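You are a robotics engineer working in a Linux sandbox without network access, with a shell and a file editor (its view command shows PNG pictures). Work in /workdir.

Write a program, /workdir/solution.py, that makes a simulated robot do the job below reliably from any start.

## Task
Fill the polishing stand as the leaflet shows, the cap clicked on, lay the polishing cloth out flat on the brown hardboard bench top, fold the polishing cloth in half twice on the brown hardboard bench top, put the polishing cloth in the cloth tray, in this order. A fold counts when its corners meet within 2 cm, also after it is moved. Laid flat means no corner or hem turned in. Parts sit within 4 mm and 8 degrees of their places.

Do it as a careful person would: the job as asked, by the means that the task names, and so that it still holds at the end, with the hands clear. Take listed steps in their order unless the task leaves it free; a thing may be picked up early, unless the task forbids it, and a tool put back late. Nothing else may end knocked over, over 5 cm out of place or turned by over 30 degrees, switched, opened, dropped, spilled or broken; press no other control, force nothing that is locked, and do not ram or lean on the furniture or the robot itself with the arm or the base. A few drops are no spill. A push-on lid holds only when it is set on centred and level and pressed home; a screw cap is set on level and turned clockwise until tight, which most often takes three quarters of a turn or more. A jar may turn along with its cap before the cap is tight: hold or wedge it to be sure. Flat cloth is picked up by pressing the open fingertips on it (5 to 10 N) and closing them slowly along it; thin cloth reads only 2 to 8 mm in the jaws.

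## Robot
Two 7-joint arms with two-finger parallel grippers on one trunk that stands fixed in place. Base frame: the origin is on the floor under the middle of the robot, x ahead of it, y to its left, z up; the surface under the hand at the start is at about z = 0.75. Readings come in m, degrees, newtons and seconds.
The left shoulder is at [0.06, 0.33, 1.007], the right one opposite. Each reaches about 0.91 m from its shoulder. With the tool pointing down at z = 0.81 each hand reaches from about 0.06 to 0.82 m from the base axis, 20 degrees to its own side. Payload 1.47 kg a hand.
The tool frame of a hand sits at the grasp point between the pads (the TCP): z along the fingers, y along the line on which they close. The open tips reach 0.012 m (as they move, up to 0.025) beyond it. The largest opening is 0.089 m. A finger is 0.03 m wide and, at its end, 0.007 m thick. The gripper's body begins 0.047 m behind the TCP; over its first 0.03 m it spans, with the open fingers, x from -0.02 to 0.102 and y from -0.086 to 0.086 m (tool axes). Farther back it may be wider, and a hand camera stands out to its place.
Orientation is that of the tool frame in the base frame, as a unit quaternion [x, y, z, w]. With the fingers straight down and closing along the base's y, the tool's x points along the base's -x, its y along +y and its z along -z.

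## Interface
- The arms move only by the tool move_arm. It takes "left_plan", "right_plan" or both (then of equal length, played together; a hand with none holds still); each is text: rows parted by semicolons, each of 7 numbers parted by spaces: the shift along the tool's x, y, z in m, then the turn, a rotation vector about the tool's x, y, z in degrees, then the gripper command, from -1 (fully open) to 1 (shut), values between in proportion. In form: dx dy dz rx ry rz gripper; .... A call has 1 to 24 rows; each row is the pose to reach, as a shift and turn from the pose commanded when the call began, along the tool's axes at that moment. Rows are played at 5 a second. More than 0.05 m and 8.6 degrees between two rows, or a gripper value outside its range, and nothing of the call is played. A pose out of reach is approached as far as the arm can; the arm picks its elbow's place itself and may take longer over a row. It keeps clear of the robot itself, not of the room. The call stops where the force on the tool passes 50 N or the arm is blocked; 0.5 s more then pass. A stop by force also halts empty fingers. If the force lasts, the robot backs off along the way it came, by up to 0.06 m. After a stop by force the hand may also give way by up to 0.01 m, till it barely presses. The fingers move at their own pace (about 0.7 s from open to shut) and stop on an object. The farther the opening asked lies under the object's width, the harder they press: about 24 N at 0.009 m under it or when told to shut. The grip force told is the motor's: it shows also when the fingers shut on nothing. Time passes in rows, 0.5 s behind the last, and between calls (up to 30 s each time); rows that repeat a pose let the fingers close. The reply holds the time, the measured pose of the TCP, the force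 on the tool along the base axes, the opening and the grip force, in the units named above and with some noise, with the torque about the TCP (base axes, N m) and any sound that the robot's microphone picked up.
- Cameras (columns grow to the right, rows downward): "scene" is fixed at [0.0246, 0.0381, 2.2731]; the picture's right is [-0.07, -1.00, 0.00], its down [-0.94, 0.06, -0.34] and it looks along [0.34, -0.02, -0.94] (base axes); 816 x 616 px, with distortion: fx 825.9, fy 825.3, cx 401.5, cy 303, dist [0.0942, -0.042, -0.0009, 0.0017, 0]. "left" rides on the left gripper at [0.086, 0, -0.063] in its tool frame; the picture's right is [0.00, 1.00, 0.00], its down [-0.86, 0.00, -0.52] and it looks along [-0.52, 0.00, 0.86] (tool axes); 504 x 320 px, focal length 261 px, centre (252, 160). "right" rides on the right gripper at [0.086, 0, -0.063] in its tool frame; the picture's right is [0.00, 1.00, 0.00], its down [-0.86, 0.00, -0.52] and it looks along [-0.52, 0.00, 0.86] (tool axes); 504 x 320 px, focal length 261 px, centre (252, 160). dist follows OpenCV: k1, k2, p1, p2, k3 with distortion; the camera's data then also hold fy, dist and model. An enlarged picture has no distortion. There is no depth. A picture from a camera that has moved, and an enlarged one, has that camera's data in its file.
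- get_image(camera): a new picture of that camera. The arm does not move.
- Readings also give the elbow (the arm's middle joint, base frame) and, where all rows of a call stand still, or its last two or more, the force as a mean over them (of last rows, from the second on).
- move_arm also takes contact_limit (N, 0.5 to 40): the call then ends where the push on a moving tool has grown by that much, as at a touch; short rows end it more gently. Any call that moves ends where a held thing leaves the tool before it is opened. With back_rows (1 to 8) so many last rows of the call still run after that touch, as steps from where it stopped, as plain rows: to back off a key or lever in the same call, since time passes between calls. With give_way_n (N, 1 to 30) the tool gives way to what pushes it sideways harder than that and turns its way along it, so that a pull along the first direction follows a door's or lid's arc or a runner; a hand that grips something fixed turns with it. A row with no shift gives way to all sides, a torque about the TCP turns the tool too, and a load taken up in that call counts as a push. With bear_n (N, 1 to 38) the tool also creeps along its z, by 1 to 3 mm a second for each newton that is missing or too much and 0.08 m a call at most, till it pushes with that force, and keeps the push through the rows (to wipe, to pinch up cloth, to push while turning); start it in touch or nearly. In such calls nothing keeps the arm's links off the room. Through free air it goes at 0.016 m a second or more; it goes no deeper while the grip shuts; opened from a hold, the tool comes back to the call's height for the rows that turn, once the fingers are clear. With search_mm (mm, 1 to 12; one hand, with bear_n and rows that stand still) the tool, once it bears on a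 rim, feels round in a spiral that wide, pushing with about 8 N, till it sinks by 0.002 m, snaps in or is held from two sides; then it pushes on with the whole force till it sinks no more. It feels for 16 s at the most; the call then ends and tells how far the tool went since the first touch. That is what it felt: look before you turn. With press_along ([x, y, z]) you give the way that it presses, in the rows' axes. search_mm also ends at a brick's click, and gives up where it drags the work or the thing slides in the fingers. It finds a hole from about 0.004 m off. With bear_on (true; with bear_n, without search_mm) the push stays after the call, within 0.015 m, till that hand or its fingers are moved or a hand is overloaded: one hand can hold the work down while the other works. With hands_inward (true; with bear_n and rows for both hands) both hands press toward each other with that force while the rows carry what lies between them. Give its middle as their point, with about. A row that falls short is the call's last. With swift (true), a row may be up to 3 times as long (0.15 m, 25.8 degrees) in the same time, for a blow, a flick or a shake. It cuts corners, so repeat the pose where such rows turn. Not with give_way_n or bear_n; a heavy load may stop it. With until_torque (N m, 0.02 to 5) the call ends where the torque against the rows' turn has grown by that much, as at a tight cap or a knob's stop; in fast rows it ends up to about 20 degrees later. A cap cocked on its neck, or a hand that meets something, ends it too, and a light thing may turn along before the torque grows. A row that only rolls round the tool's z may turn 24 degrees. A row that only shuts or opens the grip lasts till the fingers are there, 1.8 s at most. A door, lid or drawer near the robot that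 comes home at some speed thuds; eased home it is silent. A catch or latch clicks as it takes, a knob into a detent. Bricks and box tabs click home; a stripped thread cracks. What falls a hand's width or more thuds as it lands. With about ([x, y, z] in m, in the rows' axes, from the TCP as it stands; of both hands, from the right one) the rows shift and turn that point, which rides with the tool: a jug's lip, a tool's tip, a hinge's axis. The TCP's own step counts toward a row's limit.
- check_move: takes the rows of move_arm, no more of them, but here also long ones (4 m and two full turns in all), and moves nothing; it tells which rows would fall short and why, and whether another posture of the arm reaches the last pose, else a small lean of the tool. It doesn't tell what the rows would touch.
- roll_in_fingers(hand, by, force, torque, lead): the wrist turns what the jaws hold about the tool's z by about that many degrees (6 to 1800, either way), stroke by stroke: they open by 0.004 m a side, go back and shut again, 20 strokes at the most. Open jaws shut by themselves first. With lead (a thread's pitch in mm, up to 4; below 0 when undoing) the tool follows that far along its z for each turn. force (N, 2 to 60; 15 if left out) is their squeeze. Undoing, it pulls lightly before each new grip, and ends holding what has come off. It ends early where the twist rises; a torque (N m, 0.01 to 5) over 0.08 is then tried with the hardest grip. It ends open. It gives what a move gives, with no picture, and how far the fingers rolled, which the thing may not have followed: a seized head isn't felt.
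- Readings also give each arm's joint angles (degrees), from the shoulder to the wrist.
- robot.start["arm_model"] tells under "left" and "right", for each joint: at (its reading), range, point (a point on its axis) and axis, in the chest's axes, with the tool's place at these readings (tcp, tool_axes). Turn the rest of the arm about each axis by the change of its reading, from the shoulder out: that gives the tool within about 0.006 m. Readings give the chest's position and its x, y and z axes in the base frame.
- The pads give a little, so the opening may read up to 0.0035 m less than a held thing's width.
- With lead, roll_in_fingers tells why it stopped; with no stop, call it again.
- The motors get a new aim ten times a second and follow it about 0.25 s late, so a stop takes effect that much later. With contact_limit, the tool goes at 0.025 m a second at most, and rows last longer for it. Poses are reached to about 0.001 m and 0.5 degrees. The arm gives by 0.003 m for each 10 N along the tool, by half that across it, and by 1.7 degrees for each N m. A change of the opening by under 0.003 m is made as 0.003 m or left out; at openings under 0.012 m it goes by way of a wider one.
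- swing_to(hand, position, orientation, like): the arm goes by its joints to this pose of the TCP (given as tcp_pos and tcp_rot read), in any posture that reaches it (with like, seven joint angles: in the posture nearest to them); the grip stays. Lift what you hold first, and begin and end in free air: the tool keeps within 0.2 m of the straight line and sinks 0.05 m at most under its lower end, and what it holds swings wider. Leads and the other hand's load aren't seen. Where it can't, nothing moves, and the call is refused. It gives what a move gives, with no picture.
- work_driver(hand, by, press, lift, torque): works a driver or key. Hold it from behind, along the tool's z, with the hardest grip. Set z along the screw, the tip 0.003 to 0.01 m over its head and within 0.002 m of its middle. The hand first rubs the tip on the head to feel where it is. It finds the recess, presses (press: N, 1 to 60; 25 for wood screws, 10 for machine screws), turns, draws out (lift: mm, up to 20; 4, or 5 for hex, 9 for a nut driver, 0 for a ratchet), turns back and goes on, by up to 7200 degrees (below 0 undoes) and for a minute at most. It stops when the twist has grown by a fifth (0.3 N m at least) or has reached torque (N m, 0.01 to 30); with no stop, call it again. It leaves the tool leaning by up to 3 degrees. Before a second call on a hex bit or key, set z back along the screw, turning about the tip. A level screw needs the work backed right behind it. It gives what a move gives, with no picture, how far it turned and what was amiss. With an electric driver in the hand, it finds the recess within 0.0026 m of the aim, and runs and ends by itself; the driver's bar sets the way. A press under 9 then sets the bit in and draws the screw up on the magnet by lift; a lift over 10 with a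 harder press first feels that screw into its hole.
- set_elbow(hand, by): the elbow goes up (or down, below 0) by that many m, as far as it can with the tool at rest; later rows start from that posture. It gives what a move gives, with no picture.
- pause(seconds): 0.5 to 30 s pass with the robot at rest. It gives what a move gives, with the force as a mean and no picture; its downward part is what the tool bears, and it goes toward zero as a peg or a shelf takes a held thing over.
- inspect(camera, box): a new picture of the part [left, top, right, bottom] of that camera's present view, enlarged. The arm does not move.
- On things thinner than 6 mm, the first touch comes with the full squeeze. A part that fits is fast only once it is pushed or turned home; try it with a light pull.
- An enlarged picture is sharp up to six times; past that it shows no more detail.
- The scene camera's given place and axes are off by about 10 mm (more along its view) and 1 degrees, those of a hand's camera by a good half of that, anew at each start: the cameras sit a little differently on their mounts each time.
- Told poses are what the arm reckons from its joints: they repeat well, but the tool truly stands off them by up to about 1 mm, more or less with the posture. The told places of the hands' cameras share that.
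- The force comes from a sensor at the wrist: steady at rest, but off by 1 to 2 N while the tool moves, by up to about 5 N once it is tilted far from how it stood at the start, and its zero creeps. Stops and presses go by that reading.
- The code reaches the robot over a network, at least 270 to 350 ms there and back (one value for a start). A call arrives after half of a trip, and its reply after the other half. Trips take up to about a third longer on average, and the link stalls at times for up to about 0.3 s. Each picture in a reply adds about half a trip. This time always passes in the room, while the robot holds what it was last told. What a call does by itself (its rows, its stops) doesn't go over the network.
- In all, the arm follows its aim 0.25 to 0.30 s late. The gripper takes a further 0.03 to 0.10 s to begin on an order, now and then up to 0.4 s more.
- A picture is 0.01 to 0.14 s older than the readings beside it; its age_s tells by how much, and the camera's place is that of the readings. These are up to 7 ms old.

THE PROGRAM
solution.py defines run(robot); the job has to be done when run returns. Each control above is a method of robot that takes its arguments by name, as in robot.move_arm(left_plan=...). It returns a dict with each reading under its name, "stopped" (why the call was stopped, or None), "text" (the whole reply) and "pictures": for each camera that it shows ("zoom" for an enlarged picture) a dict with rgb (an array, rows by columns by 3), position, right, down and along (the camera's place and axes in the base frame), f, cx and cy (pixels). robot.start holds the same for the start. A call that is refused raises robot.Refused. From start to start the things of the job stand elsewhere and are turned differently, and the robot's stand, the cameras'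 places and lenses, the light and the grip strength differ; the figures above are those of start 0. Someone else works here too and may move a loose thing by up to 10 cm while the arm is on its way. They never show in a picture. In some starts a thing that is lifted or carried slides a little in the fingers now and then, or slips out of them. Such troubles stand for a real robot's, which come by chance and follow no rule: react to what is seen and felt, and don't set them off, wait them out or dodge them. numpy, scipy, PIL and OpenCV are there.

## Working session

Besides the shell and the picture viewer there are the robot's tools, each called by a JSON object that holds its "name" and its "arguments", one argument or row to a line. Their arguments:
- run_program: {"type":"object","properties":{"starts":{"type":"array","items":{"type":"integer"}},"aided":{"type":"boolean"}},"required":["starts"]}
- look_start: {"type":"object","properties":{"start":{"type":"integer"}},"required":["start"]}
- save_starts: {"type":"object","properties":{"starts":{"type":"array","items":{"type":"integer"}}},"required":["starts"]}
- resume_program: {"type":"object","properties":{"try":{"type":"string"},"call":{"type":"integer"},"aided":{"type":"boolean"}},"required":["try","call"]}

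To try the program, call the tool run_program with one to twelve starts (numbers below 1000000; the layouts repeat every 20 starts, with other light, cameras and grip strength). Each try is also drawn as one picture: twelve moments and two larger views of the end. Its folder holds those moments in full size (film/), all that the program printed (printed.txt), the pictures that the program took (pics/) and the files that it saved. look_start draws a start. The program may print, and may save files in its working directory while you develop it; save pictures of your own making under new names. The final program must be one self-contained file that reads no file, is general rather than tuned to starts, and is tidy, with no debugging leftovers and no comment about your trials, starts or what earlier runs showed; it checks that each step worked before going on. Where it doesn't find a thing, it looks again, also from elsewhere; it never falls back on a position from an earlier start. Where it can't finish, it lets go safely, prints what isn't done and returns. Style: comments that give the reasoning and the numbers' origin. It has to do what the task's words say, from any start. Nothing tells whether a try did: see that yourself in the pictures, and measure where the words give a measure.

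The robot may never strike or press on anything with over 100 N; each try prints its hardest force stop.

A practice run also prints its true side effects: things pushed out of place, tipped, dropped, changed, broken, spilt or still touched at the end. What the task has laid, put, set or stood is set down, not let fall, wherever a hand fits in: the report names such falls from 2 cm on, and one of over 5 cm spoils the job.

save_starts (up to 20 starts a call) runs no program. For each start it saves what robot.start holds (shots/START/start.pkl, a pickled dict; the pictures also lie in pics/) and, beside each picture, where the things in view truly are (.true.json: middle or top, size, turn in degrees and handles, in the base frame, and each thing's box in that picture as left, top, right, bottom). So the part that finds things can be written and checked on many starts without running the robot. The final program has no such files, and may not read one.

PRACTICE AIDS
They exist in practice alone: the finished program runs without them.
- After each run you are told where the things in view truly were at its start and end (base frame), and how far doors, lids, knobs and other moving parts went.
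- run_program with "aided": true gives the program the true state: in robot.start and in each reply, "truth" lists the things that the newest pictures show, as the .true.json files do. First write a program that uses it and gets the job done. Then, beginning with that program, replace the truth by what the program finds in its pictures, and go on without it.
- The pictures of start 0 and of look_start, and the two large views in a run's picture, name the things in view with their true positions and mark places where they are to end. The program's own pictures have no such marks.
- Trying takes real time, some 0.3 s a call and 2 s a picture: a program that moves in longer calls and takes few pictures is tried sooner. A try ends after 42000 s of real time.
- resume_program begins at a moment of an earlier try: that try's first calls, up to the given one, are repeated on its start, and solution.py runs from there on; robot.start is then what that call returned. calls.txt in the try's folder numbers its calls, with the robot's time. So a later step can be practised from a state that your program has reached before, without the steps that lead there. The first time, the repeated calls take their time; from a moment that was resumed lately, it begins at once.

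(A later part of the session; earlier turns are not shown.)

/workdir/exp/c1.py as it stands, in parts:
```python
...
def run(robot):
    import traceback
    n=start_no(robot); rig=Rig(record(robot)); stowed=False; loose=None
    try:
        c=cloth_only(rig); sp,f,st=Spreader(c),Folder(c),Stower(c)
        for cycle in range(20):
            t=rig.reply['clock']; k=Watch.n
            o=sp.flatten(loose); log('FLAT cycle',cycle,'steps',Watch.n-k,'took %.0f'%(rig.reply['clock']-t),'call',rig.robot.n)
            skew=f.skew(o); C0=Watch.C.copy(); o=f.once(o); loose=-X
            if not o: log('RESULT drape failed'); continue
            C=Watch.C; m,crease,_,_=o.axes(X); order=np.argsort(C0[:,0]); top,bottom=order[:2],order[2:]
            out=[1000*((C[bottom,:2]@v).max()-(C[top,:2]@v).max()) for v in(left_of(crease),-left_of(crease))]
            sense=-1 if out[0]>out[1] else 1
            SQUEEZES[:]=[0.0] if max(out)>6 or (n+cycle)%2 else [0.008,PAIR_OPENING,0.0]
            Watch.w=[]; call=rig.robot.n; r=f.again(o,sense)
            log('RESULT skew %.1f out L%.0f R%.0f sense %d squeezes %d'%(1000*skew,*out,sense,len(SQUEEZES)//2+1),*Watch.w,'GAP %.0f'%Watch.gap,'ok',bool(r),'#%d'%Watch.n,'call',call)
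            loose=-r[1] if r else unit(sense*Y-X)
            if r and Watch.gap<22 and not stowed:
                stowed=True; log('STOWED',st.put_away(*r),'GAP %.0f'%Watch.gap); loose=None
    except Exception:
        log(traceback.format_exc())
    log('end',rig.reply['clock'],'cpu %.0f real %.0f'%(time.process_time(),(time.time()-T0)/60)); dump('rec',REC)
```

{"name": "run_program", "arguments": {
  "starts": [120,121,122,128,129,133,134,135,136,137,138,139],
  "aided": true
}}

```text
start 120: the program ran to its end; ended at 1941 s after 805 calls; force stops 0; side effects: none; picture: runs/099_start120/film.png
truly, at the start (base frame, m): compound bar middle [0.443, 0.532, 0.78], turned 78.0 degrees; compound bar middle [0.61, 0.577, 0.78], turned 37.0 degrees; compound bar middle [0.295, 0.249, 0.78], turned -43.0 degrees; compound bar middle [0.41, 0.584, 0.78], turned -8.0 degrees; felt wheel middle [0.456, 0.146, 0.76], turned 99.0 degrees; felt wheel middle [0.425, 0.282, 0.76], turned 175.0 degrees; felt wheel middle [0.496, 0.576, 0.76], turned 18.0 degrees; felt wheel middle [0.351, 0.187, 0.76], turned -30.0 degrees; alloy polish middle [0.394, 0.403, 0.795], turned 81.0 degrees; polish cap middle [0.323, 0.332, 0.758], turned -37.0 degrees; polishing cloth middle [0.49, 0.036, 0.77], its own corners [[0.58, 0.094, 0.751], [0.581, -0.023, 0.751], [0.522, -0.059, 0.751], [0.341, 0.056, 0.751]], 32% lying open; brown hardboard bench top top [0.65, 0.01, 0.75], turned -90.0 degrees; polish tray top [0.58, -0.373, 0.754], turned -126.0 degrees; polishing stand middle [0.585, 0.345, 0.769], turned -90.0 degrees; cloth tray middle [0.58, -0.373, 0.765], turned -126.0 degrees
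truly, at the end (base frame, m): compound bar middle [0.443, 0.532, 0.78], turned 78.0 degrees; compound bar middle [0.61, 0.577, 0.78], turned 37.0 degrees; compound bar middle [0.35, 0.53, 0.78], turned -43.0 degrees; compound bar middle [0.41, 0.584, 0.78], turned -8.0 degrees; felt wheel middle [0.72, 0.589, 0.76], turned 167.0 degrees; felt wheel middle [0.425, 0.282, 0.76], turned 175.0 degrees; felt wheel middle [0.496, 0.576, 0.76], turned 18.0 degrees; felt wheel middle [0.735, 0.588, 0.78], turned -28.0 degrees; alloy polish middle [0.394, 0.403, 0.795], turned 81.0 degrees; polish cap middle [0.323, 0.332, 0.758], turned -37.0 degrees; polishing cloth middle [0.51, 0.017, 0.751], its own corners [[0.373, -0.158, 0.757], [0.684, -0.119, 0.754], [0.648, 0.19, 0.751], [0.353, 0.14, 0.766]], 100% lying open; brown hardboard bench top top [0.65, 0.01, 0.75], turned -90.0 degrees; polish tray top [0.58, -0.373, 0.754], turned -126.0 degrees; polishing stand middle [0.585, 0.345, 0.769], turned -90.0 degrees; cloth tray middle [0.58, -0.373, 0.765], turned -126.0 degrees

start 121: the program ran to its end; ended at 2065 s after 827 calls; force stops 0; side effects: none; picture: runs/099_start121/film.png
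truly, at the start (base frame, m): compound bar middle [0.376, 0.166, 0.78], turned -146.0 degrees; compound bar middle [0.352, 0.261, 0.78], turned -15.0 degrees; compound bar middle [0.415, 0.364, 0.78], turned 7.0 degrees; compound bar middle [0.334, 0.339, 0.78], turned -82.0 degrees; felt wheel middle [0.334, 0.4, 0.76], turned 29.0 degrees; felt wheel middle [0.576, 0.568, 0.76], turned -122.0 degrees; felt wheel middle [0.481, 0.323, 0.76], turned -30.0 degrees; felt wheel middle [0.473, 0.439, 0.76], turned 69.0 degrees; alloy polish middle [0.477, 0.153, 0.795], turned 115.0 degrees; polish cap middle [0.325, 0.131, 0.758], turned 166.0 degrees; polishing cloth middle [0.536, 0.006, 0.769], its own corners [[0.611, 0.093, 0.751], [0.608, -0.05, 0.751], [0.563, -0.114, 0.751], [0.379, 0.035, 0.751]], 36% lying open; brown hardboard bench top top [0.65, 0.01, 0.75], turned -90.0 degrees; polish tray top [0.428, -0.293, 0.754], turned -99.0 degrees; cloth tray middle [0.428, -0.293, 0.765], turned -99.0 degrees
truly, at the end (base frame, m): compound bar middle [0.351, 0.53, 0.78], turned -145.0 degrees; compound bar middle [0.41, 0.589, 0.78], turned -17.0 degrees; compound bar middle [0.415, 0.364, 0.78], turned 7.0 degrees; compound bar middle [0.334, 0.339, 0.78], turned -82.0 degrees; felt wheel middle [0.576, 0.568, 0.76], turned -122.0 degrees; felt wheel middle [0.481, 0.323, 0.76], turned -30.0 degrees; felt wheel middle [0.473, 0.439, 0.76], turned 69.0 degrees; alloy polish middle [0.489, 0.59, 0.795], turned 114.0 degrees; polish cap middle [0.43, 0.51, 0.758], turned 164.0 degrees; polishing cloth middle [0.478, 0.005, 0.752], its own corners [[0.329, -0.122, 0.751], [0.58, -0.18, 0.758], [0.665, 0.12, 0.757], [0.36, 0.187, 0.758]], 94% lying open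; brown hardboard bench top top [0.65, 0.01, 0.75], turned -90.0 degrees; polish tray top [0.428, -0.293, 0.754], turned -99.0 degrees; cloth tray middle [0.428, -0.293, 0.765], turned -99.0 degrees; polishing stand middle [0.585, 0.345, 0.769], turned -90.0 degrees

start 122: the program ran to its end; ended at 2082 s after 860 calls; force stops 1, the hardest at 50 N; side effects: none; picture: runs/099_start122/film.png
truly, at the start (base frame, m): compound bar middle [0.384, 0.306, 0.78], turned 156.0 degrees; compound bar middle [0.293, 0.133, 0.78], turned -13.0 degrees; compound bar middle [0.417, 0.435, 0.78], turned -173.0 degrees; compound bar middle [0.439, 0.339, 0.78], turned 47.0 degrees; felt wheel middle [0.284, 0.351, 0.76], turned 2.0 degrees; felt wheel middle [0.262, 0.441, 0.76], turned 70.0 degrees; felt wheel middle [0.357, 0.238, 0.76], turned 174.0 degrees; felt wheel middle [0.421, 0.231, 0.76], turned 72.0 degrees; polish cap middle [0.362, 0.391, 0.758], turned -22.0 degrees; polishing cloth middle [0.411, 0.026, 0.769], its own corners [[0.511, 0.065, 0.751], [0.498, -0.041, 0.751], [0.397, -0.094, 0.751], [0.267, 0.09, 0.751]], 34% lying open; brown hardboard bench top top [0.6, 0.06, 0.75], turned -90.0 degrees; polish tray top [0.493, -0.309, 0.754], turned -114.0 degrees; polishing stand middle [0.535, 0.395, 0.769], turned -90.0 degrees; cloth tray middle [0.493, -0.309, 0.765], turned -114.0 degrees; leaflet middle [0.741, 0.331, 0.883], turned -96.0 degrees
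truly, at the end (base frame, m): compound bar middle [0.419, 0.639, 0.78], turned 155.0 degrees; compound bar middle [0.5, 0.639, 0.78], turned -13.0 degrees; compound bar middle [0.417, 0.435, 0.78], turned -173.0 degrees; compound bar middle [0.439, 0.339, 0.78], turned 47.0 degrees; felt wheel middle [0.284, 0.351, 0.76], turned 2.0 degrees; felt wheel middle [0.262, 0.441, 0.76], turned 70.0 degrees; felt wheel middle [0.34, 0.64, 0.76], turned 175.0 degrees; felt wheel middle [0.44, 0.561, 0.76], turned 64.0 degrees; alloy polish middle [0.274, 0.597, 0.795], turned 76.0 degrees; polish cap middle [0.362, 0.391, 0.758], turned -22.0 degrees; polishing cloth middle [0.528, 0.064, 0.754], its own corners [[0.439, -0.081, 0.751], [0.463, -0.052, 0.771], [0.51, 0.23, 0.756], [0.513, 0.153, 0.757]], 47% lying open; brown hardboard bench top top [0.6, 0.06, 0.75], turned -90.0 degrees; polish tray top [0.493, -0.309, 0.754], turned -114.0 degrees; cloth tray middle [0.493, -0.309, 0.765], turned -114.0 degrees; polishing stand middle [0.535, 0.395, 0.769], turned -90.0 degrees

start 128: the program ran to its end; ended at 2231 s after 961 calls; force stops 0; side effects: none; picture: runs/099_start128/film.png
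truly, at the start (base frame, m): compound bar middle [0.407, 0.577, 0.78], turned -81.0 degrees; compound bar middle [0.487, 0.552, 0.78], turned 59.0 degrees; compound bar middle [0.435, 0.62, 0.78], turned 92.0 degrees; compound bar middle [0.397, 0.401, 0.78], turned -20.0 degrees; felt wheel middle [0.393, 0.299, 0.76], turned -91.0 degrees; felt wheel middle [0.611, 0.309, 0.76], turned 108.0 degrees; felt wheel middle [0.53, 0.635, 0.76], turned -146.0 degrees; felt wheel middle [0.496, 0.415, 0.76], turned 5.0 degrees; alloy polish middle [0.52, 0.774, 0.795], turned 166.0 degrees; polish cap middle [0.497, 0.486, 0.758], turned -84.0 degrees; polishing cloth middle [0.531, 0.241, 0.773], its own corners [[0.626, 0.276, 0.751], [0.586, 0.175, 0.751], [0.517, 0.133, 0.751], [0.406, 0.276, 0.751]], 29% lying open; brown hardboard bench top top [0.7, 0.21, 0.75], turned -90.0 degrees; polish tray top [0.46, -0.071, 0.754], turned -92.0 degrees; cloth tray middle [0.46, -0.071, 0.765], turned -92.0 degrees; polishing stand middle [0.635, 0.545, 0.769], turned -90.0 degrees
truly, at the end (base frame, m): compound bar middle [0.407, 0.577, 0.78], turned -81.0 degrees; compound bar middle [0.487, 0.552, 0.78], turned 59.0 degrees; compound bar middle [0.435, 0.62, 0.78], turned 92.0 degrees; compound bar middle [0.599, 0.789, 0.78], turned -20.0 degrees; felt wheel middle [0.48, 0.709, 0.76], turned -91.0 degrees; felt wheel middle [0.401, 0.71, 0.76], turned 109.0 degrees; felt wheel middle [0.53, 0.635, 0.76], turned -146.0 degrees; felt wheel middle [0.44, 0.789, 0.76], turned 5.0 degrees; alloy polish middle [0.52, 0.775, 0.795], turned 166.0 degrees; polish cap middle [0.497, 0.486, 0.758], turned -84.0 degrees; polishing cloth middle [0.528, 0.235, 0.751],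 its own corners [[0.371, 0.078, 0.751], [0.677, 0.085, 0.751], [0.686, 0.396, 0.751], [0.372, 0.389, 0.761]], 100% lying open; brown hardboard bench top top [0.7, 0.21, 0.75], turned -90.0 degrees; polish tray top [0.46, -0.072, 0.754], turned -92.0 degrees; cloth tray middle [0.46, -0.072, 0.765], turned -92.0 degrees; polishing stand middle [0.635, 0.545, 0.769], turned -90.0 degrees

start 129: the program ran to its end; ended at 2143 s after 777 calls; force stops 0; side effects: none; picture: runs/099_start129/film.png
truly, at the start (base frame, m): compound bar middle [0.46, 0.356, 0.78], turned -104.0 degrees; compound bar middle [0.46, 0.477, 0.78], turned -99.0 degrees; compound bar middle [0.506, 0.641, 0.78], turned -2.0 degrees; compound bar middle [0.496, 0.572, 0.78], turned -88.0 degrees; felt wheel middle [0.31, 0.32, 0.76], turned 52.0 degrees; felt wheel middle [0.36, 0.219, 0.76], turned 109.0 degrees; felt wheel middle [0.413, 0.553, 0.76], turned 13.0 degrees; felt wheel middle [0.418, 0.653, 0.76], turned 35.0 degrees; alloy polish middle [0.36, 0.406, 0.795], turned -174.0 degrees; polish cap middle [0.621, 0.308, 0.758], turned -57.0 degrees; polishing cloth middle [0.459, 0.151, 0.768], its own corners [[0.523, 0.228, 0.751], [0.534, 0.099, 0.751], [0.503, 0.04, 0.756], [0.3, 0.167, 0.751]], 38% lying open; brown hardboard bench top top [0.65, 0.16, 0.75], turned -90.0 degrees; polish tray top [0.474, -0.081, 0.754], turned -88.0 degrees; cloth tray middle [0.474, -0.081, 0.765], turned -88.0 degrees
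truly, at the end (base frame, m): compound bar middle [0.47, 0.741, 0.78], turned -103.0 degrees; compound bar middle [0.46, 0.477, 0.78], turned -99.0 degrees; compound bar middle [0.506, 0.641, 0.78], turned -2.0 degrees; compound bar middle [0.496, 0.572, 0.78], turned -88.0 degrees; felt wheel middle [0.39, 0.74, 0.76], turned 51.0 degrees; felt wheel middle [0.35, 0.619, 0.76], turned 109.0 degrees; felt wheel middle [0.413, 0.553, 0.76], turned 13.0 degrees; felt wheel middle [0.418, 0.653, 0.76], turned 35.0 degrees; alloy polish middle [0.549, 0.74, 0.795], turned -174.0 degrees; polish cap middle [0.35, 0.501, 0.758], turned -59.0 degrees; polishing cloth middle [0.38, 0.215, 0.759], its own corners [[0.325, 0.342, 0.759], [0.379, 0.068, 0.774], [0.339, 0.322, 0.754], [0.566, 0.265, 0.753]], 39% lying open; brown hardboard bench top top [0.65, 0.16, 0.75], turned -90.0 degrees; polish tray top [0.474, -0.086, 0.754], turned -86.0 degrees; cloth tray middle [0.474, -0.086, 0.765], turned -86.0 degrees; polishing stand middle [0.585, 0.495, 0.769], turned -90.0 degrees

start 133: the program ran to its end; ended at 1959 s after 849 calls; force stops 0; side effects: none; picture: runs/099_start133/film.png
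truly, at the start (base frame, m): compound bar middle [0.438, 0.307, 0.78], turned -90.0 degrees; compound bar middle [0.347, 0.318, 0.78], turned 100.0 degrees; compound bar middle [0.322, 0.478, 0.78], turned 45.0 degrees; compound bar middle [0.292, 0.403, 0.78], turned -77.0 degrees; felt wheel middle [0.413, 0.559, 0.76], turned -140.0 degrees; felt wheel middle [0.359, 0.641, 0.76], turned 60.0 degrees; felt wheel middle [0.368, 0.38, 0.76], turned 15.0 degrees; alloy polish middle [0.41, 0.486, 0.795], turned -91.0 degrees; polish cap middle [0.366, 0.22, 0.758], turned -41.0 degrees; polishing cloth middle [0.433, 0.028, 0.766], its own corners [[0.536, 0.059, 0.751], [0.513, -0.034, 0.751], [0.443, -0.087, 0.751], [0.288, 0.041, 0.751]], 34% lying open; brown hardboard bench top top [0.6, 0.06, 0.75], turned -90.0 degrees; polish tray top [0.465, -0.278, 0.754], turned -63.0 degrees; polishing stand middle [0.535, 0.395, 0.769], turned -90.0 degrees; leaflet middle [0.776, 0.364, 0.883], turned -107.0 degrees; cloth tray middle [0.465, -0.278, 0.765], turned -63.0 degrees
truly, at the end (base frame, m): compound bar middle [0.431, 0.313, 0.78], turned -76.0 degrees; compound bar middle [0.5, 0.639, 0.78], turned 101.0 degrees; compound bar middle [0.322, 0.478, 0.78], turned 45.0 degrees; compound bar middle [0.292, 0.403, 0.78], turned -77.0 degrees; felt wheel middle [0.413, 0.559, 0.76], turned -140.0 degrees; felt wheel middle [0.359, 0.641, 0.76], turned 60.0 degrees; felt wheel middle [0.368, 0.38, 0.76], turned 15.0 degrees; felt wheel middle [0.7, 0.64, 0.76], turned 128.0 degrees; alloy polish middle [0.41, 0.486, 0.795], turned -91.0 degrees; polish cap middle [0.707, 0.639, 0.778], turned -68.0 degrees; polishing cloth middle [0.509, 0.074, 0.754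], its own corners [[0.544, 0.262, 0.765], [0.325, 0.125, 0.758], [0.488, -0.136, 0.751], [0.488, 0.031, 0.764]], 71% lying open; brown hardboard bench top top [0.6, 0.06, 0.75], turned -90.0 degrees; polish tray top [0.465, -0.278, 0.754], turned -63.0 degrees; cloth tray middle [0.465, -0.278, 0.765], turned -63.0 degrees; polishing stand middle [0.535, 0.395, 0.769], turned -90.0 degrees

start 134: the program ran to its end; ended at 2031 s after 848 calls; force stops 0; side effects: none; picture: runs/099_start134/film.png
truly, at the start (base frame, m): compound bar middle [0.483, 0.456, 0.78], turned 9.0 degrees; compound bar middle [0.408, 0.452, 0.78], turned 157.0 degrees; compound bar middle [0.314, 0.564, 0.78], turned -60.0 degrees; compound bar middle [0.482, 0.386, 0.78], turned -170.0 degrees; felt wheel middle [0.572, 0.161, 0.76], turned -57.0 degrees; felt wheel middle [0.342, 0.12, 0.76], turned -87.0 degrees; felt wheel middle [0.34, 0.391, 0.76], turned -102.0 degrees; felt wheel middle [0.429, 0.249, 0.76], turned 16.0 degrees; alloy polish middle [0.432, 0.349, 0.795], turned -85.0 degrees; polish cap middle [0.439, 0.187, 0.758], turned -88.0 degrees; polishing cloth middle [0.52, 0.007, 0.768], its own corners [[0.615, 0.067, 0.751], [0.624, -0.048, 0.751], [0.53, -0.136, 0.751], [0.375, 0.064, 0.751]], 39% lying open; brown hardboard bench top top [0.65, 0.01, 0.75], turned -90.0 degrees; polish tray top [0.59, -0.394, 0.754], turned -63.0 degrees; polishing stand middle [0.585, 0.345, 0.769], turned -90.0 degrees
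truly, at the end (base frame, m): compound bar middle [0.483, 0.456, 0.78], turned 9.0 degrees; compound bar middle [0.408, 0.452, 0.78], turned 157.0 degrees; compound bar middle [0.314, 0.564, 0.78], turned -60.0 degrees; compound bar middle [0.482, 0.386, 0.78], turned -170.0 degrees; felt wheel middle [0.471, 0.589, 0.76], turned -87.0 degrees; felt wheel middle [0.34, 0.391, 0.76], turned -102.0 degrees; felt wheel middle [0.551, 0.589, 0.76], turned 15.0 degrees; alloy polish middle [0.432, 0.349, 0.795], turned -85.0 degrees; polish cap middle [0.701, 0.584, 0.758], turned -102.0 degrees; polishing cloth middle [0.515, 0.011, 0.765], its own corners [[0.613, -0.001, 0.751], [0.566, -0.05, 0.76], [0.352, -0.047, 0.751], [0.548, -0.074, 0.751]], 30% lying open; brown hardboard bench top top [0.65, 0.01, 0.75], turned -90.0 degrees; polish tray top [0.59, -0.394, 0.754], turned -63.0 degrees; polishing stand middle [0.585, 0.345, 0.769], turned -90.0 degrees

start 135: the program ran to its end; ended at 1946 s after 799 calls; force stops 0; side effects: none; picture: runs/099_start135/film.png
truly, at the start (base frame, m): compound bar middle [0.279, 0.45, 0.78], turned -176.0 degrees; compound bar middle [0.435, 0.383, 0.78], turned 17.0 degrees; compound bar middle [0.313, 0.347, 0.78], turned -71.0 degrees; compound bar middle [0.426, 0.254, 0.78], turned -132.0 degrees; felt wheel middle [0.504, 0.512, 0.76], turned 179.0 degrees; felt wheel middle [0.558, 0.113, 0.76], turned -154.0 degrees; felt wheel middle [0.317, 0.272, 0.76], turned -82.0 degrees; felt wheel middle [0.37, 0.379, 0.76], turned -164.0 degrees; alloy polish middle [0.31, 0.12, 0.795], turned 35.0 degrees; polish cap middle [0.44, 0.565, 0.758], turned -136.0 degrees; polishing cloth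 middle [0.486, -0.035, 0.77], its own corners [[0.562, 0.034, 0.751], [0.602, -0.061, 0.751], [0.501, -0.171, 0.771], [0.363, 0.015, 0.751]], 36% lying open; brown hardboard bench top top [0.6, 0.01, 0.75], turned -90.0 degrees; polish tray top [0.538, -0.281, 0.754], turned -70.0 degrees; cloth tray middle [0.538, -0.281, 0.765], turned -70.0 degrees; polishing stand middle [0.535, 0.345, 0.769], turned -90.0 degrees; leaflet middle [0.763, 0.248, 0.883], turned -88.0 degrees
truly, at the end (base frame, m): compound bar middle [0.279, 0.45, 0.78], turned -176.0 degrees; compound bar middle [0.435, 0.383, 0.78], turned 17.0 degrees; compound bar middle [0.313, 0.347, 0.78], turned -71.0 degrees; compound bar middle [0.3, 0.53, 0.78], turned -130.0 degrees; felt wheel middle [0.504, 0.512, 0.76], turned 179.0 degrees; felt wheel middle [0.73, 0.598, 0.76], turned 176.0 degrees; felt wheel middle [0.381, 0.509, 0.76], turned -83.0 degrees; felt wheel middle [0.37, 0.379, 0.76], turned -164.0 degrees; alloy polish middle [0.36, 0.591, 0.795], turned 34.0 degrees; polish cap middle [0.44, 0.565, 0.758], turned -136.0 degrees; polishing cloth middle [0.379, 0.03, 0.755], its own corners [[0.498, 0.191, 0.754], [0.406, 0.159, 0.751], [0.344, -0.145, 0.751], [0.477, -0.114, 0.763]], 64% lying open; brown hardboard bench top top [0.6, 0.01, 0.75], turned -90.0 degrees; polish tray top [0.538, -0.281, 0.754], turned -70.0 degrees; polishing stand middle [0.535, 0.345, 0.769], turned -90.0 degrees; cloth tray middle [0.538, -0.281, 0.765], turned -70.0 degrees

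start 136: the program ran to its end; ended at 1934 s after 748 calls; force stops 0; side effects: none; picture: runs/099_start136/film.png
truly, at the start (base frame, m): compound bar middle [0.287, 0.412, 0.78], turned -179.0 degrees; compound bar middle [0.412, 0.472, 0.78], turned 129.0 degrees; compound bar middle [0.386, 0.231, 0.78], turned 140.0 degrees; compound bar middle [0.311, 0.5, 0.78], turned -69.0 degrees; felt wheel middle [0.466, 0.653, 0.76], turned 145.0 degrees; felt wheel middle [0.343, 0.404, 0.76], turned 27.0 degrees; felt wheel middle [0.42, 0.322, 0.76], turned 64.0 degrees; felt wheel middle [0.332, 0.656, 0.76], turned 108.0 degrees; alloy polish middle [0.426, 0.394, 0.795], turned -75.0 degrees; polish cap middle [0.27, 0.665, 0.758], turned -103.0 degrees; polishing cloth middle [0.484, 0.128, 0.768], its own corners [[0.564, 0.2, 0.751], [0.577, 0.057, 0.751], [0.53, 0.036, 0.753], [0.334, 0.179, 0.751]], 35% lying open; brown hardboard bench top top [0.6, 0.16, 0.75], turned -90.0 degrees; polish tray top [0.396, -0.139, 0.754], turned -82.0 degrees; polishing stand middle [0.535, 0.495, 0.769], turned -90.0 degrees; cloth tray middle [0.396, -0.139, 0.765], turned -82.0 degrees; leaflet middle [0.82, 0.44, 0.883], turned -90.0 degrees
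truly, at the end (base frame, m): compound bar middle [0.339, 0.74, 0.78], turned -178.0 degrees; compound bar middle [0.412, 0.472, 0.78], turned 129.0 degrees; compound bar middle [0.421, 0.739, 0.78], turned 141.0 degrees; compound bar middle [0.311, 0.5, 0.78], turned -69.0 degrees; felt wheel middle [0.466, 0.653, 0.76], turned 145.0 degrees; felt wheel middle [0.399, 0.6, 0.76], turned 28.0 degrees; felt wheel middle [0.319, 0.58, 0.76], turned 64.0 degrees; felt wheel middle [0.332, 0.656, 0.76], turned 108.0 degrees; alloy polish middle [0.498, 0.74, 0.795], turned -75.0 degrees; polish cap middle [0.27, 0.665, 0.758], turned -103.0 degrees; polishing cloth middle [0.476, 0.174, 0.752], its own corners [[0.362, 0.033, 0.753], [0.39, 0.326, 0.78], [0.647, 0.312, 0.751], [0.577, 0.024, 0.768]], 88% lying open; brown hardboard bench top top [0.6, 0.16, 0.75], turned -90.0 degrees; polish tray top [0.396, -0.139, 0.754], turned -82.0 degrees; cloth tray middle [0.396, -0.139, 0.765], turned -82.0 degrees; polishing stand middle [0.535, 0.495, 0.769], turned -90.0 degrees

start 137: the program ran to its end; ended at 2161 s after 765 calls; force stops 0; side effects: none; picture: runs/099_start137/film.png
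truly, at the start (base frame, m): compound bar middle [0.586, 0.358, 0.78], turned -7.0 degrees; compound bar middle [0.41, 0.544, 0.78], turned 149.0 degrees; compound bar middle [0.568, 0.488, 0.78], turned 112.0 degrees; compound bar middle [0.531, 0.309, 0.78], turned -156.0 degrees; felt wheel middle [0.439, 0.435, 0.76], turned 137.0 degrees; felt wheel middle [0.614, 0.226, 0.76], turned -83.0 degrees; felt wheel middle [0.403, 0.179, 0.76], turned 118.0 degrees; felt wheel middle [0.518, 0.185, 0.76], turned 65.0 degrees; alloy polish middle [0.508, 0.408, 0.795], turned -85.0 degrees; polish cap middle [0.561, 0.595, 0.758], turned -78.0 degrees; polishing cloth middle [0.585, 0.097, 0.772], its own corners [[0.683, 0.113, 0.751], [0.63, 0.017, 0.751], [0.592, 0.004, 0.751], [0.459, 0.14, 0.751]], 28% lying open; brown hardboard bench top top [0.75, 0.06, 0.75], turned -90.0 degrees; polish tray top [0.706, -0.192, 0.754], turned -96.0 degrees; polishing stand middle [0.685, 0.395, 0.769], turned -90.0 degrees; cloth tray middle [0.706, -0.192, 0.765], turned -96.0 degrees; leaflet middle [0.902, 0.264, 0.883], turned -100.0 degrees
truly, at the end (base frame, m): compound bar middle [0.586, 0.358, 0.78], turned -7.0 degrees; compound bar middle [0.41, 0.544, 0.78], turned 149.0 degrees; compound bar middle [0.568, 0.488, 0.78], turned 112.0 degrees; compound bar middle [0.65, 0.64, 0.78], turned -155.0 degrees; felt wheel middle [0.439, 0.435, 0.76], turned 137.0 degrees; felt wheel middle [0.721, 0.591, 0.76], turned -131.0 degrees; felt wheel middle [0.489, 0.56, 0.76], turned 117.0 degrees; felt wheel middle [0.489, 0.639, 0.76], turned 66.0 degrees; alloy polish middle [0.508, 0.408, 0.795], turned -85.0 degrees; polish cap middle [0.561, 0.595, 0.758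], turned -78.0 degrees; polishing cloth middle [0.607, 0.12, 0.764], its own corners [[0.587, 0.146, 0.752], [0.676, 0.076, 0.751], [0.443, 0.08, 0.764], [0.678, 0.029, 0.751]], 32% lying open; brown hardboard bench top top [0.75, 0.06, 0.75], turned -90.0 degrees; polish tray top [0.706, -0.192, 0.754], turned -96.0 degrees; polishing stand middle [0.685, 0.395, 0.769], turned -90.0 degrees; cloth tray middle [0.706, -0.192, 0.765], turned -96.0 degrees

start 138: the program ran to its end; ended at 1996 s after 856 calls; force stops 1, the hardest at 50 N; side effects: none; picture: runs/099_start138/film.png
truly, at the start (base frame, m): compound bar middle [0.443, 0.394, 0.78], turned 17.0 degrees; compound bar middle [0.586, 0.325, 0.78], turned -77.0 degrees; compound bar middle [0.474, 0.611, 0.78], turned -174.0 degrees; compound bar middle [0.512, 0.411, 0.78], turned 166.0 degrees; felt wheel middle [0.442, 0.526, 0.76], turned 58.0 degrees; felt wheel middle [0.498, 0.347, 0.76], turned 169.0 degrees; felt wheel middle [0.424, 0.323, 0.76], turned -26.0 degrees; felt wheel middle [0.603, 0.251, 0.76], turned 153.0 degrees; alloy polish middle [0.66, 0.639, 0.795], turned -6.0 degrees; polish cap middle [0.41, 0.228, 0.758], turned 149.0 degrees; polishing cloth middle [0.672, 0.131, 0.772], its own corners [[0.751, 0.198, 0.751], [0.739, 0.067, 0.751], [0.703, 0.014, 0.751], [0.519, 0.185, 0.751]], 34% lying open; brown hardboard bench top top [0.75, 0.11, 0.75], turned -90.0 degrees; polish tray top [0.574, -0.254, 0.754], turned -95.0 degrees; cloth tray middle [0.574, -0.254, 0.765], turned -95.0 degrees; polishing stand middle [0.685, 0.445, 0.769], turned -90.0 degrees
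truly, at the end (base frame, m): compound bar middle [0.443, 0.394, 0.78], turned 17.0 degrees; compound bar middle [0.59, 0.566, 0.78], turned -85.0 degrees; compound bar middle [0.474, 0.611, 0.78], turned -174.0 degrees; compound bar middle [0.512, 0.411, 0.78], turned 166.0 degrees; felt wheel middle [0.442, 0.526, 0.76], turned 58.0 degrees; felt wheel middle [0.501, 0.517, 0.76], turned 159.0 degrees; felt wheel middle [0.594, 0.613, 0.76], turned -24.0 degrees; felt wheel middle [0.529, 0.551, 0.76], turned 157.0 degrees; alloy polish middle [0.66, 0.639, 0.795], turned -6.0 degrees; polish cap middle [0.757, 0.569, 0.762], turned 44.0 degrees; polishing cloth middle [0.696, 0.073, 0.755], its own corners [[0.636, -0.001, 0.753], [0.696, -0.049, 0.784], [0.581, 0.159, 0.751], [0.631, 0.195, 0.752]], 39% lying open; brown hardboard bench top top [0.75, 0.11, 0.75], turned -90.0 degrees; polish tray top [0.574, -0.254, 0.754], turned -95.0 degrees; cloth tray middle [0.574, -0.254, 0.765], turned -95.0 degrees; polishing stand middle [0.685, 0.445, 0.769], turned -90.0 degrees; leaflet middle [0.947, 0.331, 0.883], turned -76.0 degrees

start 139: the program ran to its end; ended at 1941 s after 800 calls; force stops 0; side effects: none; picture: runs/099_start139/film.png
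truly, at the start (base frame, m): compound bar middle [0.55, 0.543, 0.78], turned -8.0 degrees; compound bar middle [0.305, 0.213, 0.78], turned 46.0 degrees; compound bar middle [0.398, 0.193, 0.78], turned 40.0 degrees; compound bar middle [0.274, 0.264, 0.78], turned 65.0 degrees; felt wheel middle [0.405, 0.256, 0.76], turned 162.0 degrees; felt wheel middle [0.378, 0.542, 0.76], turned -130.0 degrees; felt wheel middle [0.274, 0.461, 0.76], turned 86.0 degrees; felt wheel middle [0.408, 0.353, 0.76], turned -154.0 degrees; alloy polish middle [0.343, 0.454, 0.795], turned -44.0 degrees; polish cap middle [0.323, 0.337, 0.758], turned -80.0 degrees; polishing cloth middle [0.443, 0.037, 0.77], its own corners [[0.526, 0.095, 0.751], [0.534, -0.018, 0.751], [0.471, -0.085, 0.751], [0.29, 0.097, 0.751]], 39% lying open; brown hardboard bench top top [0.6, 0.06, 0.75], turned -90.0 degrees; polish tray top [0.471, -0.352, 0.754], turned -75.0 degrees; polishing stand middle [0.535, 0.395, 0.769], turned -90.0 degrees; cloth tray middle [0.471, -0.352, 0.765], turned -75.0 degrees
truly, at the end (base frame, m): compound bar middle [0.55, 0.543, 0.78], turned -8.0 degrees; compound bar middle [0.499, 0.64, 0.78], turned 46.0 degrees; compound bar middle [0.42, 0.639, 0.78], turned 40.0 degrees; compound bar middle [0.34, 0.64, 0.78], turned 64.0 degrees; felt wheel middle [0.3, 0.559, 0.76], turned 162.0 degrees; felt wheel middle [0.378, 0.542, 0.76], turned -130.0 degrees; felt wheel middle [0.274, 0.461, 0.76], turned 86.0 degrees; felt wheel middle [0.408, 0.353, 0.76], turned -154.0 degrees; alloy polish middle [0.343, 0.454, 0.795], turned -44.0 degrees; polish cap middle [0.323, 0.337, 0.758], turned -80.0 degrees; polishing cloth middle [0.456, 0.025, 0.751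], its own corners [[0.61, -0.131, 0.761], [0.615, 0.176, 0.755], [0.303, 0.18, 0.755], [0.298, -0.129, 0.763]], 99% lying open; brown hardboard bench top top [0.6, 0.06, 0.75], turned -90.0 degrees; polish tray top [0.471, -0.352, 0.754], turned -75.0 degrees; cloth tray middle [0.471, -0.352, 0.765], turned -75.0 degrees; polishing stand middle [0.535, 0.395, 0.769], turned -90.0 degrees
```

```bash
cd /workdir; for d in runs/099*; do echo == ${d#runs/099_start}; grep -E "^FLAT|^RESULT|GAPS drape|STOWED|STOP call.*(force|block)|^end|Error|Trouble" $d/log.txt | sed -E 's/RESULT //; s/ +/ /g; s/half (T|F)[a-z]+ quarter [A-Za-z]+/\1/; s/ xy.*//; s/squeezes/sq/; s/GAPS drape//' | cut -c1-150; done
```

```text
== 120
FLAT cycle 0 steps 6 took 150 call 133
  #7 T [ 9. 17. 306. 311. 313. 318.]
skew -4.1 out L-5 R7 sense 1 sq 1 pinch 8.0 lift 6.9 mid 6.9 last 6.9 GAP 21 ok True #8 call 147
STOWED True GAP 16
FLAT cycle 1 steps 9 took 287 call 318
  #20 T [ 7. 8. 306. 312. 312. 318.]
skew 9.3 out L6 R-6 sense -1 sq 1 pinch 8.0 lift 8.0 mid 8.0 last 8.0 GAP 12 ok True #21 call 332
FLAT cycle 2 steps 7 took 200 call 438
  #29 T [ 7. 18. 306. 308. 314. 316.]
skew 12.3 out L9 R-2 sense -1 sq 1 pinch 8.0 lift 8.0 mid 8.0 last 8.0 GAP 41 ok True #30 call 453
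end 1940.0 cpu 116 real 85
== 121
FLAT cycle 0 steps 22 took 824 call 387
  #23 T [ 2. 16. 307. 307. 317. 317.]
skew -5.4 out L0 R10 sense 1 sq 1 pinch 7.7 lift 7.2 mid 7.2 last 7.2 GAP 22 ok True #24 call 401
FLAT cycle 1 steps 9 took 297 call 540
  #34 T [ 1. 4. 312. 312. 315. 315.]
skew 2.1 out L-0 R3 sense 1 sq 1 pinch 14.4 lift 14.4 mid 14.4 last 14.4 GAP 187 ok False #35 call 554
FLAT cycle 2 steps 7 took 243 call 670
  #43 T [ 7. 12. 307. 311. 315. 319.]
skew 4.1 out L8 R-4 sense -1 sq 1 pinch 8.4 lift 7.9 mid 7.9 last 7.9 GAP 12 ok True #44 call 684
STOWED True GAP 17
end 2063.7 cpu 112 real 86
== 122
FLAT cycle 0 steps 3 took 68 call 94
  #4 T [ 5. 6. 313. 314. 317. 318.]
skew -2.4 out L-1 R4 sense 1 sq 1 pinch 7.6 lift 7.6 mid 7.6 last 7.6 GAP 6 ok True #5 call 108
STOWED True GAP 8
FLAT cycle 1 steps 4 took 119 call 209
  #12 T [ 6. 9. 314. 315. 315. 316.]
skew -0.7 out L-1 R-1 sense -1 sq 2 pinch 12.8 lift 12.4 mid 12.4 last 12.4 GAP 23 ok True #13 call 223
FLAT cycle 2 steps 8 took 229 call 338
  #22 T [ 3. 5. 311. 314. 315. 318.]
skew -6.5 out L-3 R4 sense 1 sq 1 pinch 7.9 lift 7.9 mid 7.9 last 7.9 GAP 8 ok True #23 call 352
 STOP call 487 stopped in row 4 (right hand): the force on the tool passed its limit at 50 N (the readings are from after the
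FLAT cycle 3 steps 11 took 397 call 529
  #35 T [ 4. 19. 307. 310. 315. 318.]
skew 7.7 out L9 R-3 sense -1 sq 1 pinch 7.9 lift 7.9 mid 7.9 last 7.9 GAP 34 ok True #36 call 543
FLAT cycle 4 steps 7 took 229 call 650
  #44 T [ 5. 13. 301. 305. 312. 316.]
skew -7.0 out L-4 R11 sense 1 sq 1 pinch 7.6 lift 7.6 mid 7.6 last 7.6 GAP 14 ok True #45 call 664
FLAT cycle 5 steps 8 took 235 call 784
  #54 T [ 22. 35. 284. 295. 304. 315.]
skew -8.9 out L-21 R11 sense 1 sq 1 pinch 7.9 lift 7.2 mid 7.2 last 7.6 GAP 42 ok True #55 call 798
end 2081.3 cpu 95 real 86
== 128
FLAT cycle 0 steps 9 took 344 call 210
  #10 T [ 5. 13. 308. 309. 315. 316.]
skew 4.0 out L7 R-1 sense -1 sq 1 pinch 7.6 lift 7.6 mid 7.6 last 7.6 GAP 14 ok True #12 call 224
STOWED False GAP 14
FLAT cycle 1 steps 9 took 342 call 499
  #31 T [ 4. 18. 304. 306. 311. 313.]
skew 4.9 out L7 R-2 sense -1 sq 1 pinch 7.6 lift 7.6 mid 7.6 last 7.6 GAP 28 ok True #33 call 513
FLAT cycle 2 steps 12 took 450 call 737
  #46 T [ 2. 6. 311. 312. 315. 316.]
skew -0.6 out L1 R4 sense 1 sq 1 pinch 7.6 lift 7.2 mid 7.2 last 7.6 GAP 16 ok True #47 call 752
end 2229.7 cpu 180 real 86
== 129
 STOP call 95 stopped in row 9 (left hand): the arm was blocked; the commanded pose is now the measured one
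FLAT cycle 0 steps 21 took 838 call 378
  #22 T [ 5. 6. 311. 312. 313. 314.]
skew -3.6 out L2 R1 sense -1 sq 2 pinch 14.0 lift 14.0 mid 14.0 last 14.0 GAP 181 ok False #24 call 392
end 2141.3 cpu 236 real 87
== 133
FLAT cycle 0 steps 12 took 444 call 271
  #13 T [ 7. 26. 302. 308. 313. 319.]
skew 8.4 out L12 R-6 sense -1 sq 1 pinch 8.3 lift 7.7 mid 7.7 last 8.0 GAP 29 ok True #14 call 285
FLAT cycle 1 steps 12 took 382 call 471
  #27 T [ 4. 64. 286. 289. 311. 315.]
skew -13.2 out L-31 R4 sense 1 sq 1 pinch 8.3 lift 6.7 mid 6.7 last 6.7 GAP 58 ok True #29 call 485
FLAT cycle 2 steps 8 took 242 call 631
  #38 T [ 6. 17. 304. 307. 316. 319.]
skew 8.6 out L12 R-3 sense -1 sq 1 pinch 8.0 lift 8.0 mid 8.0 last 8.0 GAP 18 ok True #39 call 645
STOWED True GAP 14
FLAT cycle 3 steps 7 took 204 call 782
  #49 T [ 5. 6. 308. 311. 314. 317.]
skew -3.8 out L-3 R6 sense 1 sq 1 pinch 7.0 lift 6.7 mid 6.7 last 7.0 GAP 16 ok True #50 call 796
end 1957.9 cpu 93 real 85
== 134
FLAT cycle 0 steps 2 took 42 call 91
  #3 T [ 5. 8. 310. 312. 313. 315.]
skew -2.5 out L-2 R3 sense 1 sq 2 pinch 13.3 lift 12.9 mid 12.9 last 12.9 GAP 191 ok False #4 call 105
FLAT cycle 1 steps 5 took 138 call 183
  #10 T [ 9. 21. 303. 310. 311. 318.]
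skew -9.6 out L-8 R8 sense 1 sq 1 pinch 8.0 lift 8.0 mid 8.0 last 8.0 GAP 14 ok True #11 call 197
STOWED True GAP 10
FLAT cycle 2 steps 5 took 151 call 310
  #19 T [ 2. 10. 308. 309. 318. 319.]
skew 12.0 out L10 R-1 sense -1 sq 1 pinch 8.0 lift 7.7 mid 7.7 last 7.7 GAP 17 ok True #20 call 324
FLAT cycle 3 steps 8 took 291 call 455
  #29 T [ 43. 43. 315. 316. 316. 321.]
skew 1.0 out L-3 R2 sense 1 sq 1 pinch 7.7 lift 7.7 mid 7.7 last 7.7 GAP 44 ok True #30 call 469
FLAT cycle 4 steps 5 took 142 call 550
  #36 T [ 4. 7. 310. 313. 314. 317.]
skew -5.3 out L-4 R3 sense 1 sq 2 pinch 12.3 lift 12.3 mid 12.3 last 12.3 GAP 13 ok True #37 call 564
FLAT cycle 5 steps 15 took 513 call 795
  #53 T [ 4. 6. 308. 311. 314. 317.]
skew 2.6 out L6 R3 sense -1 sq 1 pinch 8.0 lift 7.7 mid 7.7 last 7.7 GAP 22 ok True #54 call 809
end 2029.5 cpu 101 real 85
== 135
FLAT cycle 0 steps 3 took 82 call 109
  #4 T [ 4. 9. 314. 314. 315. 315.]
skew -3.5 out L-1 R0 sense 1 sq 1 pinch 3.2 lift 3.2 mid 3.2 last 3.6 GAP 32 ok True #5 call 123
FLAT cycle 1 steps 9 took 287 call 251
  #15 T [ 2. 5. 314. 315. 316. 317.]
skew 0.3 out L2 R-1 sense -1 sq 2 pinch 12.4 lift 12.0 mid 12.0 last 12.0 GAP 15 ok True #16 call 265
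STOWED True GAP 13
FLAT cycle 2 steps 9 took 270 call 435
  #28 T [ 8. 18. 308. 311. 312. 315.]
skew 6.6 out L3 R-4 sense -1 sq 1 pinch 3.6 lift 3.6 mid 3.6 last 3.6 GAP 32 ok True #29 call 449
FLAT cycle 3 steps 13 took 488 call 662
  #43 T [ 5. 23. 306. 310. 315. 319.]
skew 12.6 out L10 R-4 sense -1 sq 1 pinch 6.3 lift 4.8 mid 4.8 last 5.3 GAP 20 ok True #44 call 676
end 1945.3 cpu 104 real 86
== 136
FLAT cycle 0 steps 14 took 520 call 267
  #15 T [ 8. 18. 309. 311. 315. 317.]
skew 1.8 out L6 R2 sense -1 sq 2 pinch 13.6 lift 13.6 mid 13.6 last 13.6 GAP 169 ok False #16 call 281
FLAT cycle 1 steps 10 took 321 call 426
  #27 T [ 9. 54. 278. 283. 312. 316.]
skew -2.9 out L-4 R-36 sense -1 sq 1 pinch 6.8 lift 6.8 mid 6.8 last 7.1 GAP 57 ok True #28 call 441
end 1933.0 cpu 123 real 86
== 137
 STOP call 204 stopped in row 5 (right hand): the arm was blocked; the commanded pose is now the measured one
FLAT cycle 0 steps 34 took 1380 call 546
  #35 T [ 8. 10. 306. 308. 315. 317.]
skew -3.4 out L-2 R9 sense 1 sq 1 pinch 8.3 lift 8.1 mid 8.1 last 8.1 GAP 29 ok True #36 call 562
end 2159.4 cpu 302 real 85
== 138
 STOP call 43 stopped in row 2 (left hand): the force on the tool passed its limit at 50 N (the readings are from after the 
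FLAT cycle 0 steps 5 took 146 call 149
  #6 T [ 6. 7. 311. 314. 315. 319.]
skew -0.2 out L-3 R4 sense 1 sq 2 pinch 7.6 lift 6.7 mid 6.7 last 7.1 GAP 22 ok True #7 call 163
FLAT cycle 1 steps 6 took 218 call 280
  #14 T [ 7. 8. 306. 313. 313. 320.]
skew 9.2 out L7 R-7 sense -1 sq 1 pinch 7.6 lift 7.6 mid 7.6 last 7.6 GAP 10 ok True #15 call 295
STOWED True GAP 11
FLAT cycle 2 steps 10 took 341 call 492
  #28 T [ 9. 15. 308. 308. 312. 313.]
skew 8.0 out L4 R-0 sense -1 sq 2 pinch 7.1 lift 6.1 mid 6.1 last 6.3 GAP 17 ok True #29 call 506
FLAT cycle 3 steps 18 took 603 call 783
  #48 T [ 7. 8. 307. 314. 314. 321.]
skew 12.7 out L7 R-7 sense -1 sq 1 pinch 6.1 lift 2.7 mid 2.7 last 2.7 GAP 50 ok True #49 call 798
end 1994.5 cpu 113 real 87
== 139
FLAT cycle 0 steps 2 took 43 call 81
  #3 T [ 7. 7. 311. 313. 317. 319.]
skew -6.9 out L-2 R6 sense 1 sq 1 pinch 7.3 lift 7.3 mid 7.3 last 7.3 GAP 7 ok True #4 call 96
STOWED True GAP 6
FLAT cycle 1 steps 10 took 342 call 284
  #17 T [ 5. 14. 304. 307. 314. 317.]
skew 8.3 out L10 R-3 sense -1 sq 1 pinch 7.7 lift 7.7 mid 7.7 last 7.7 GAP 16 ok True #18 call 298
FLAT cycle 2 steps 5 took 157 call 380
  #24 T [ 13. 14. 307. 311. 312. 317.]
skew 1.8 out L5 R-6 sense -1 sq 1 pinch 7.3 lift 6.6 mid 6.6 last 7.3 GAP 15 ok True #25 call 394
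FLAT cycle 3 steps 9 took 262 call 520
  #35 T [ 2. 19. 308. 309. 313. 314.]
skew -1.3 out L5 R-1 sense -1 sq 2 pinch 11.5 lift 11.2 mid 11.2 last 11.2 GAP 26 ok True #36 call 534
FLAT cycle 4 steps 8 took 264 call 663
  #45 T [ 2. 5. 309. 311. 313. 315.]
skew -9.9 out L-2 R4 sense 1 sq 1 pinch 6.3 lift 5.3 mid 5.3 last 5.6 GAP 31 ok True #46 call 677
end 1940.2 cpu 85 real 85
```

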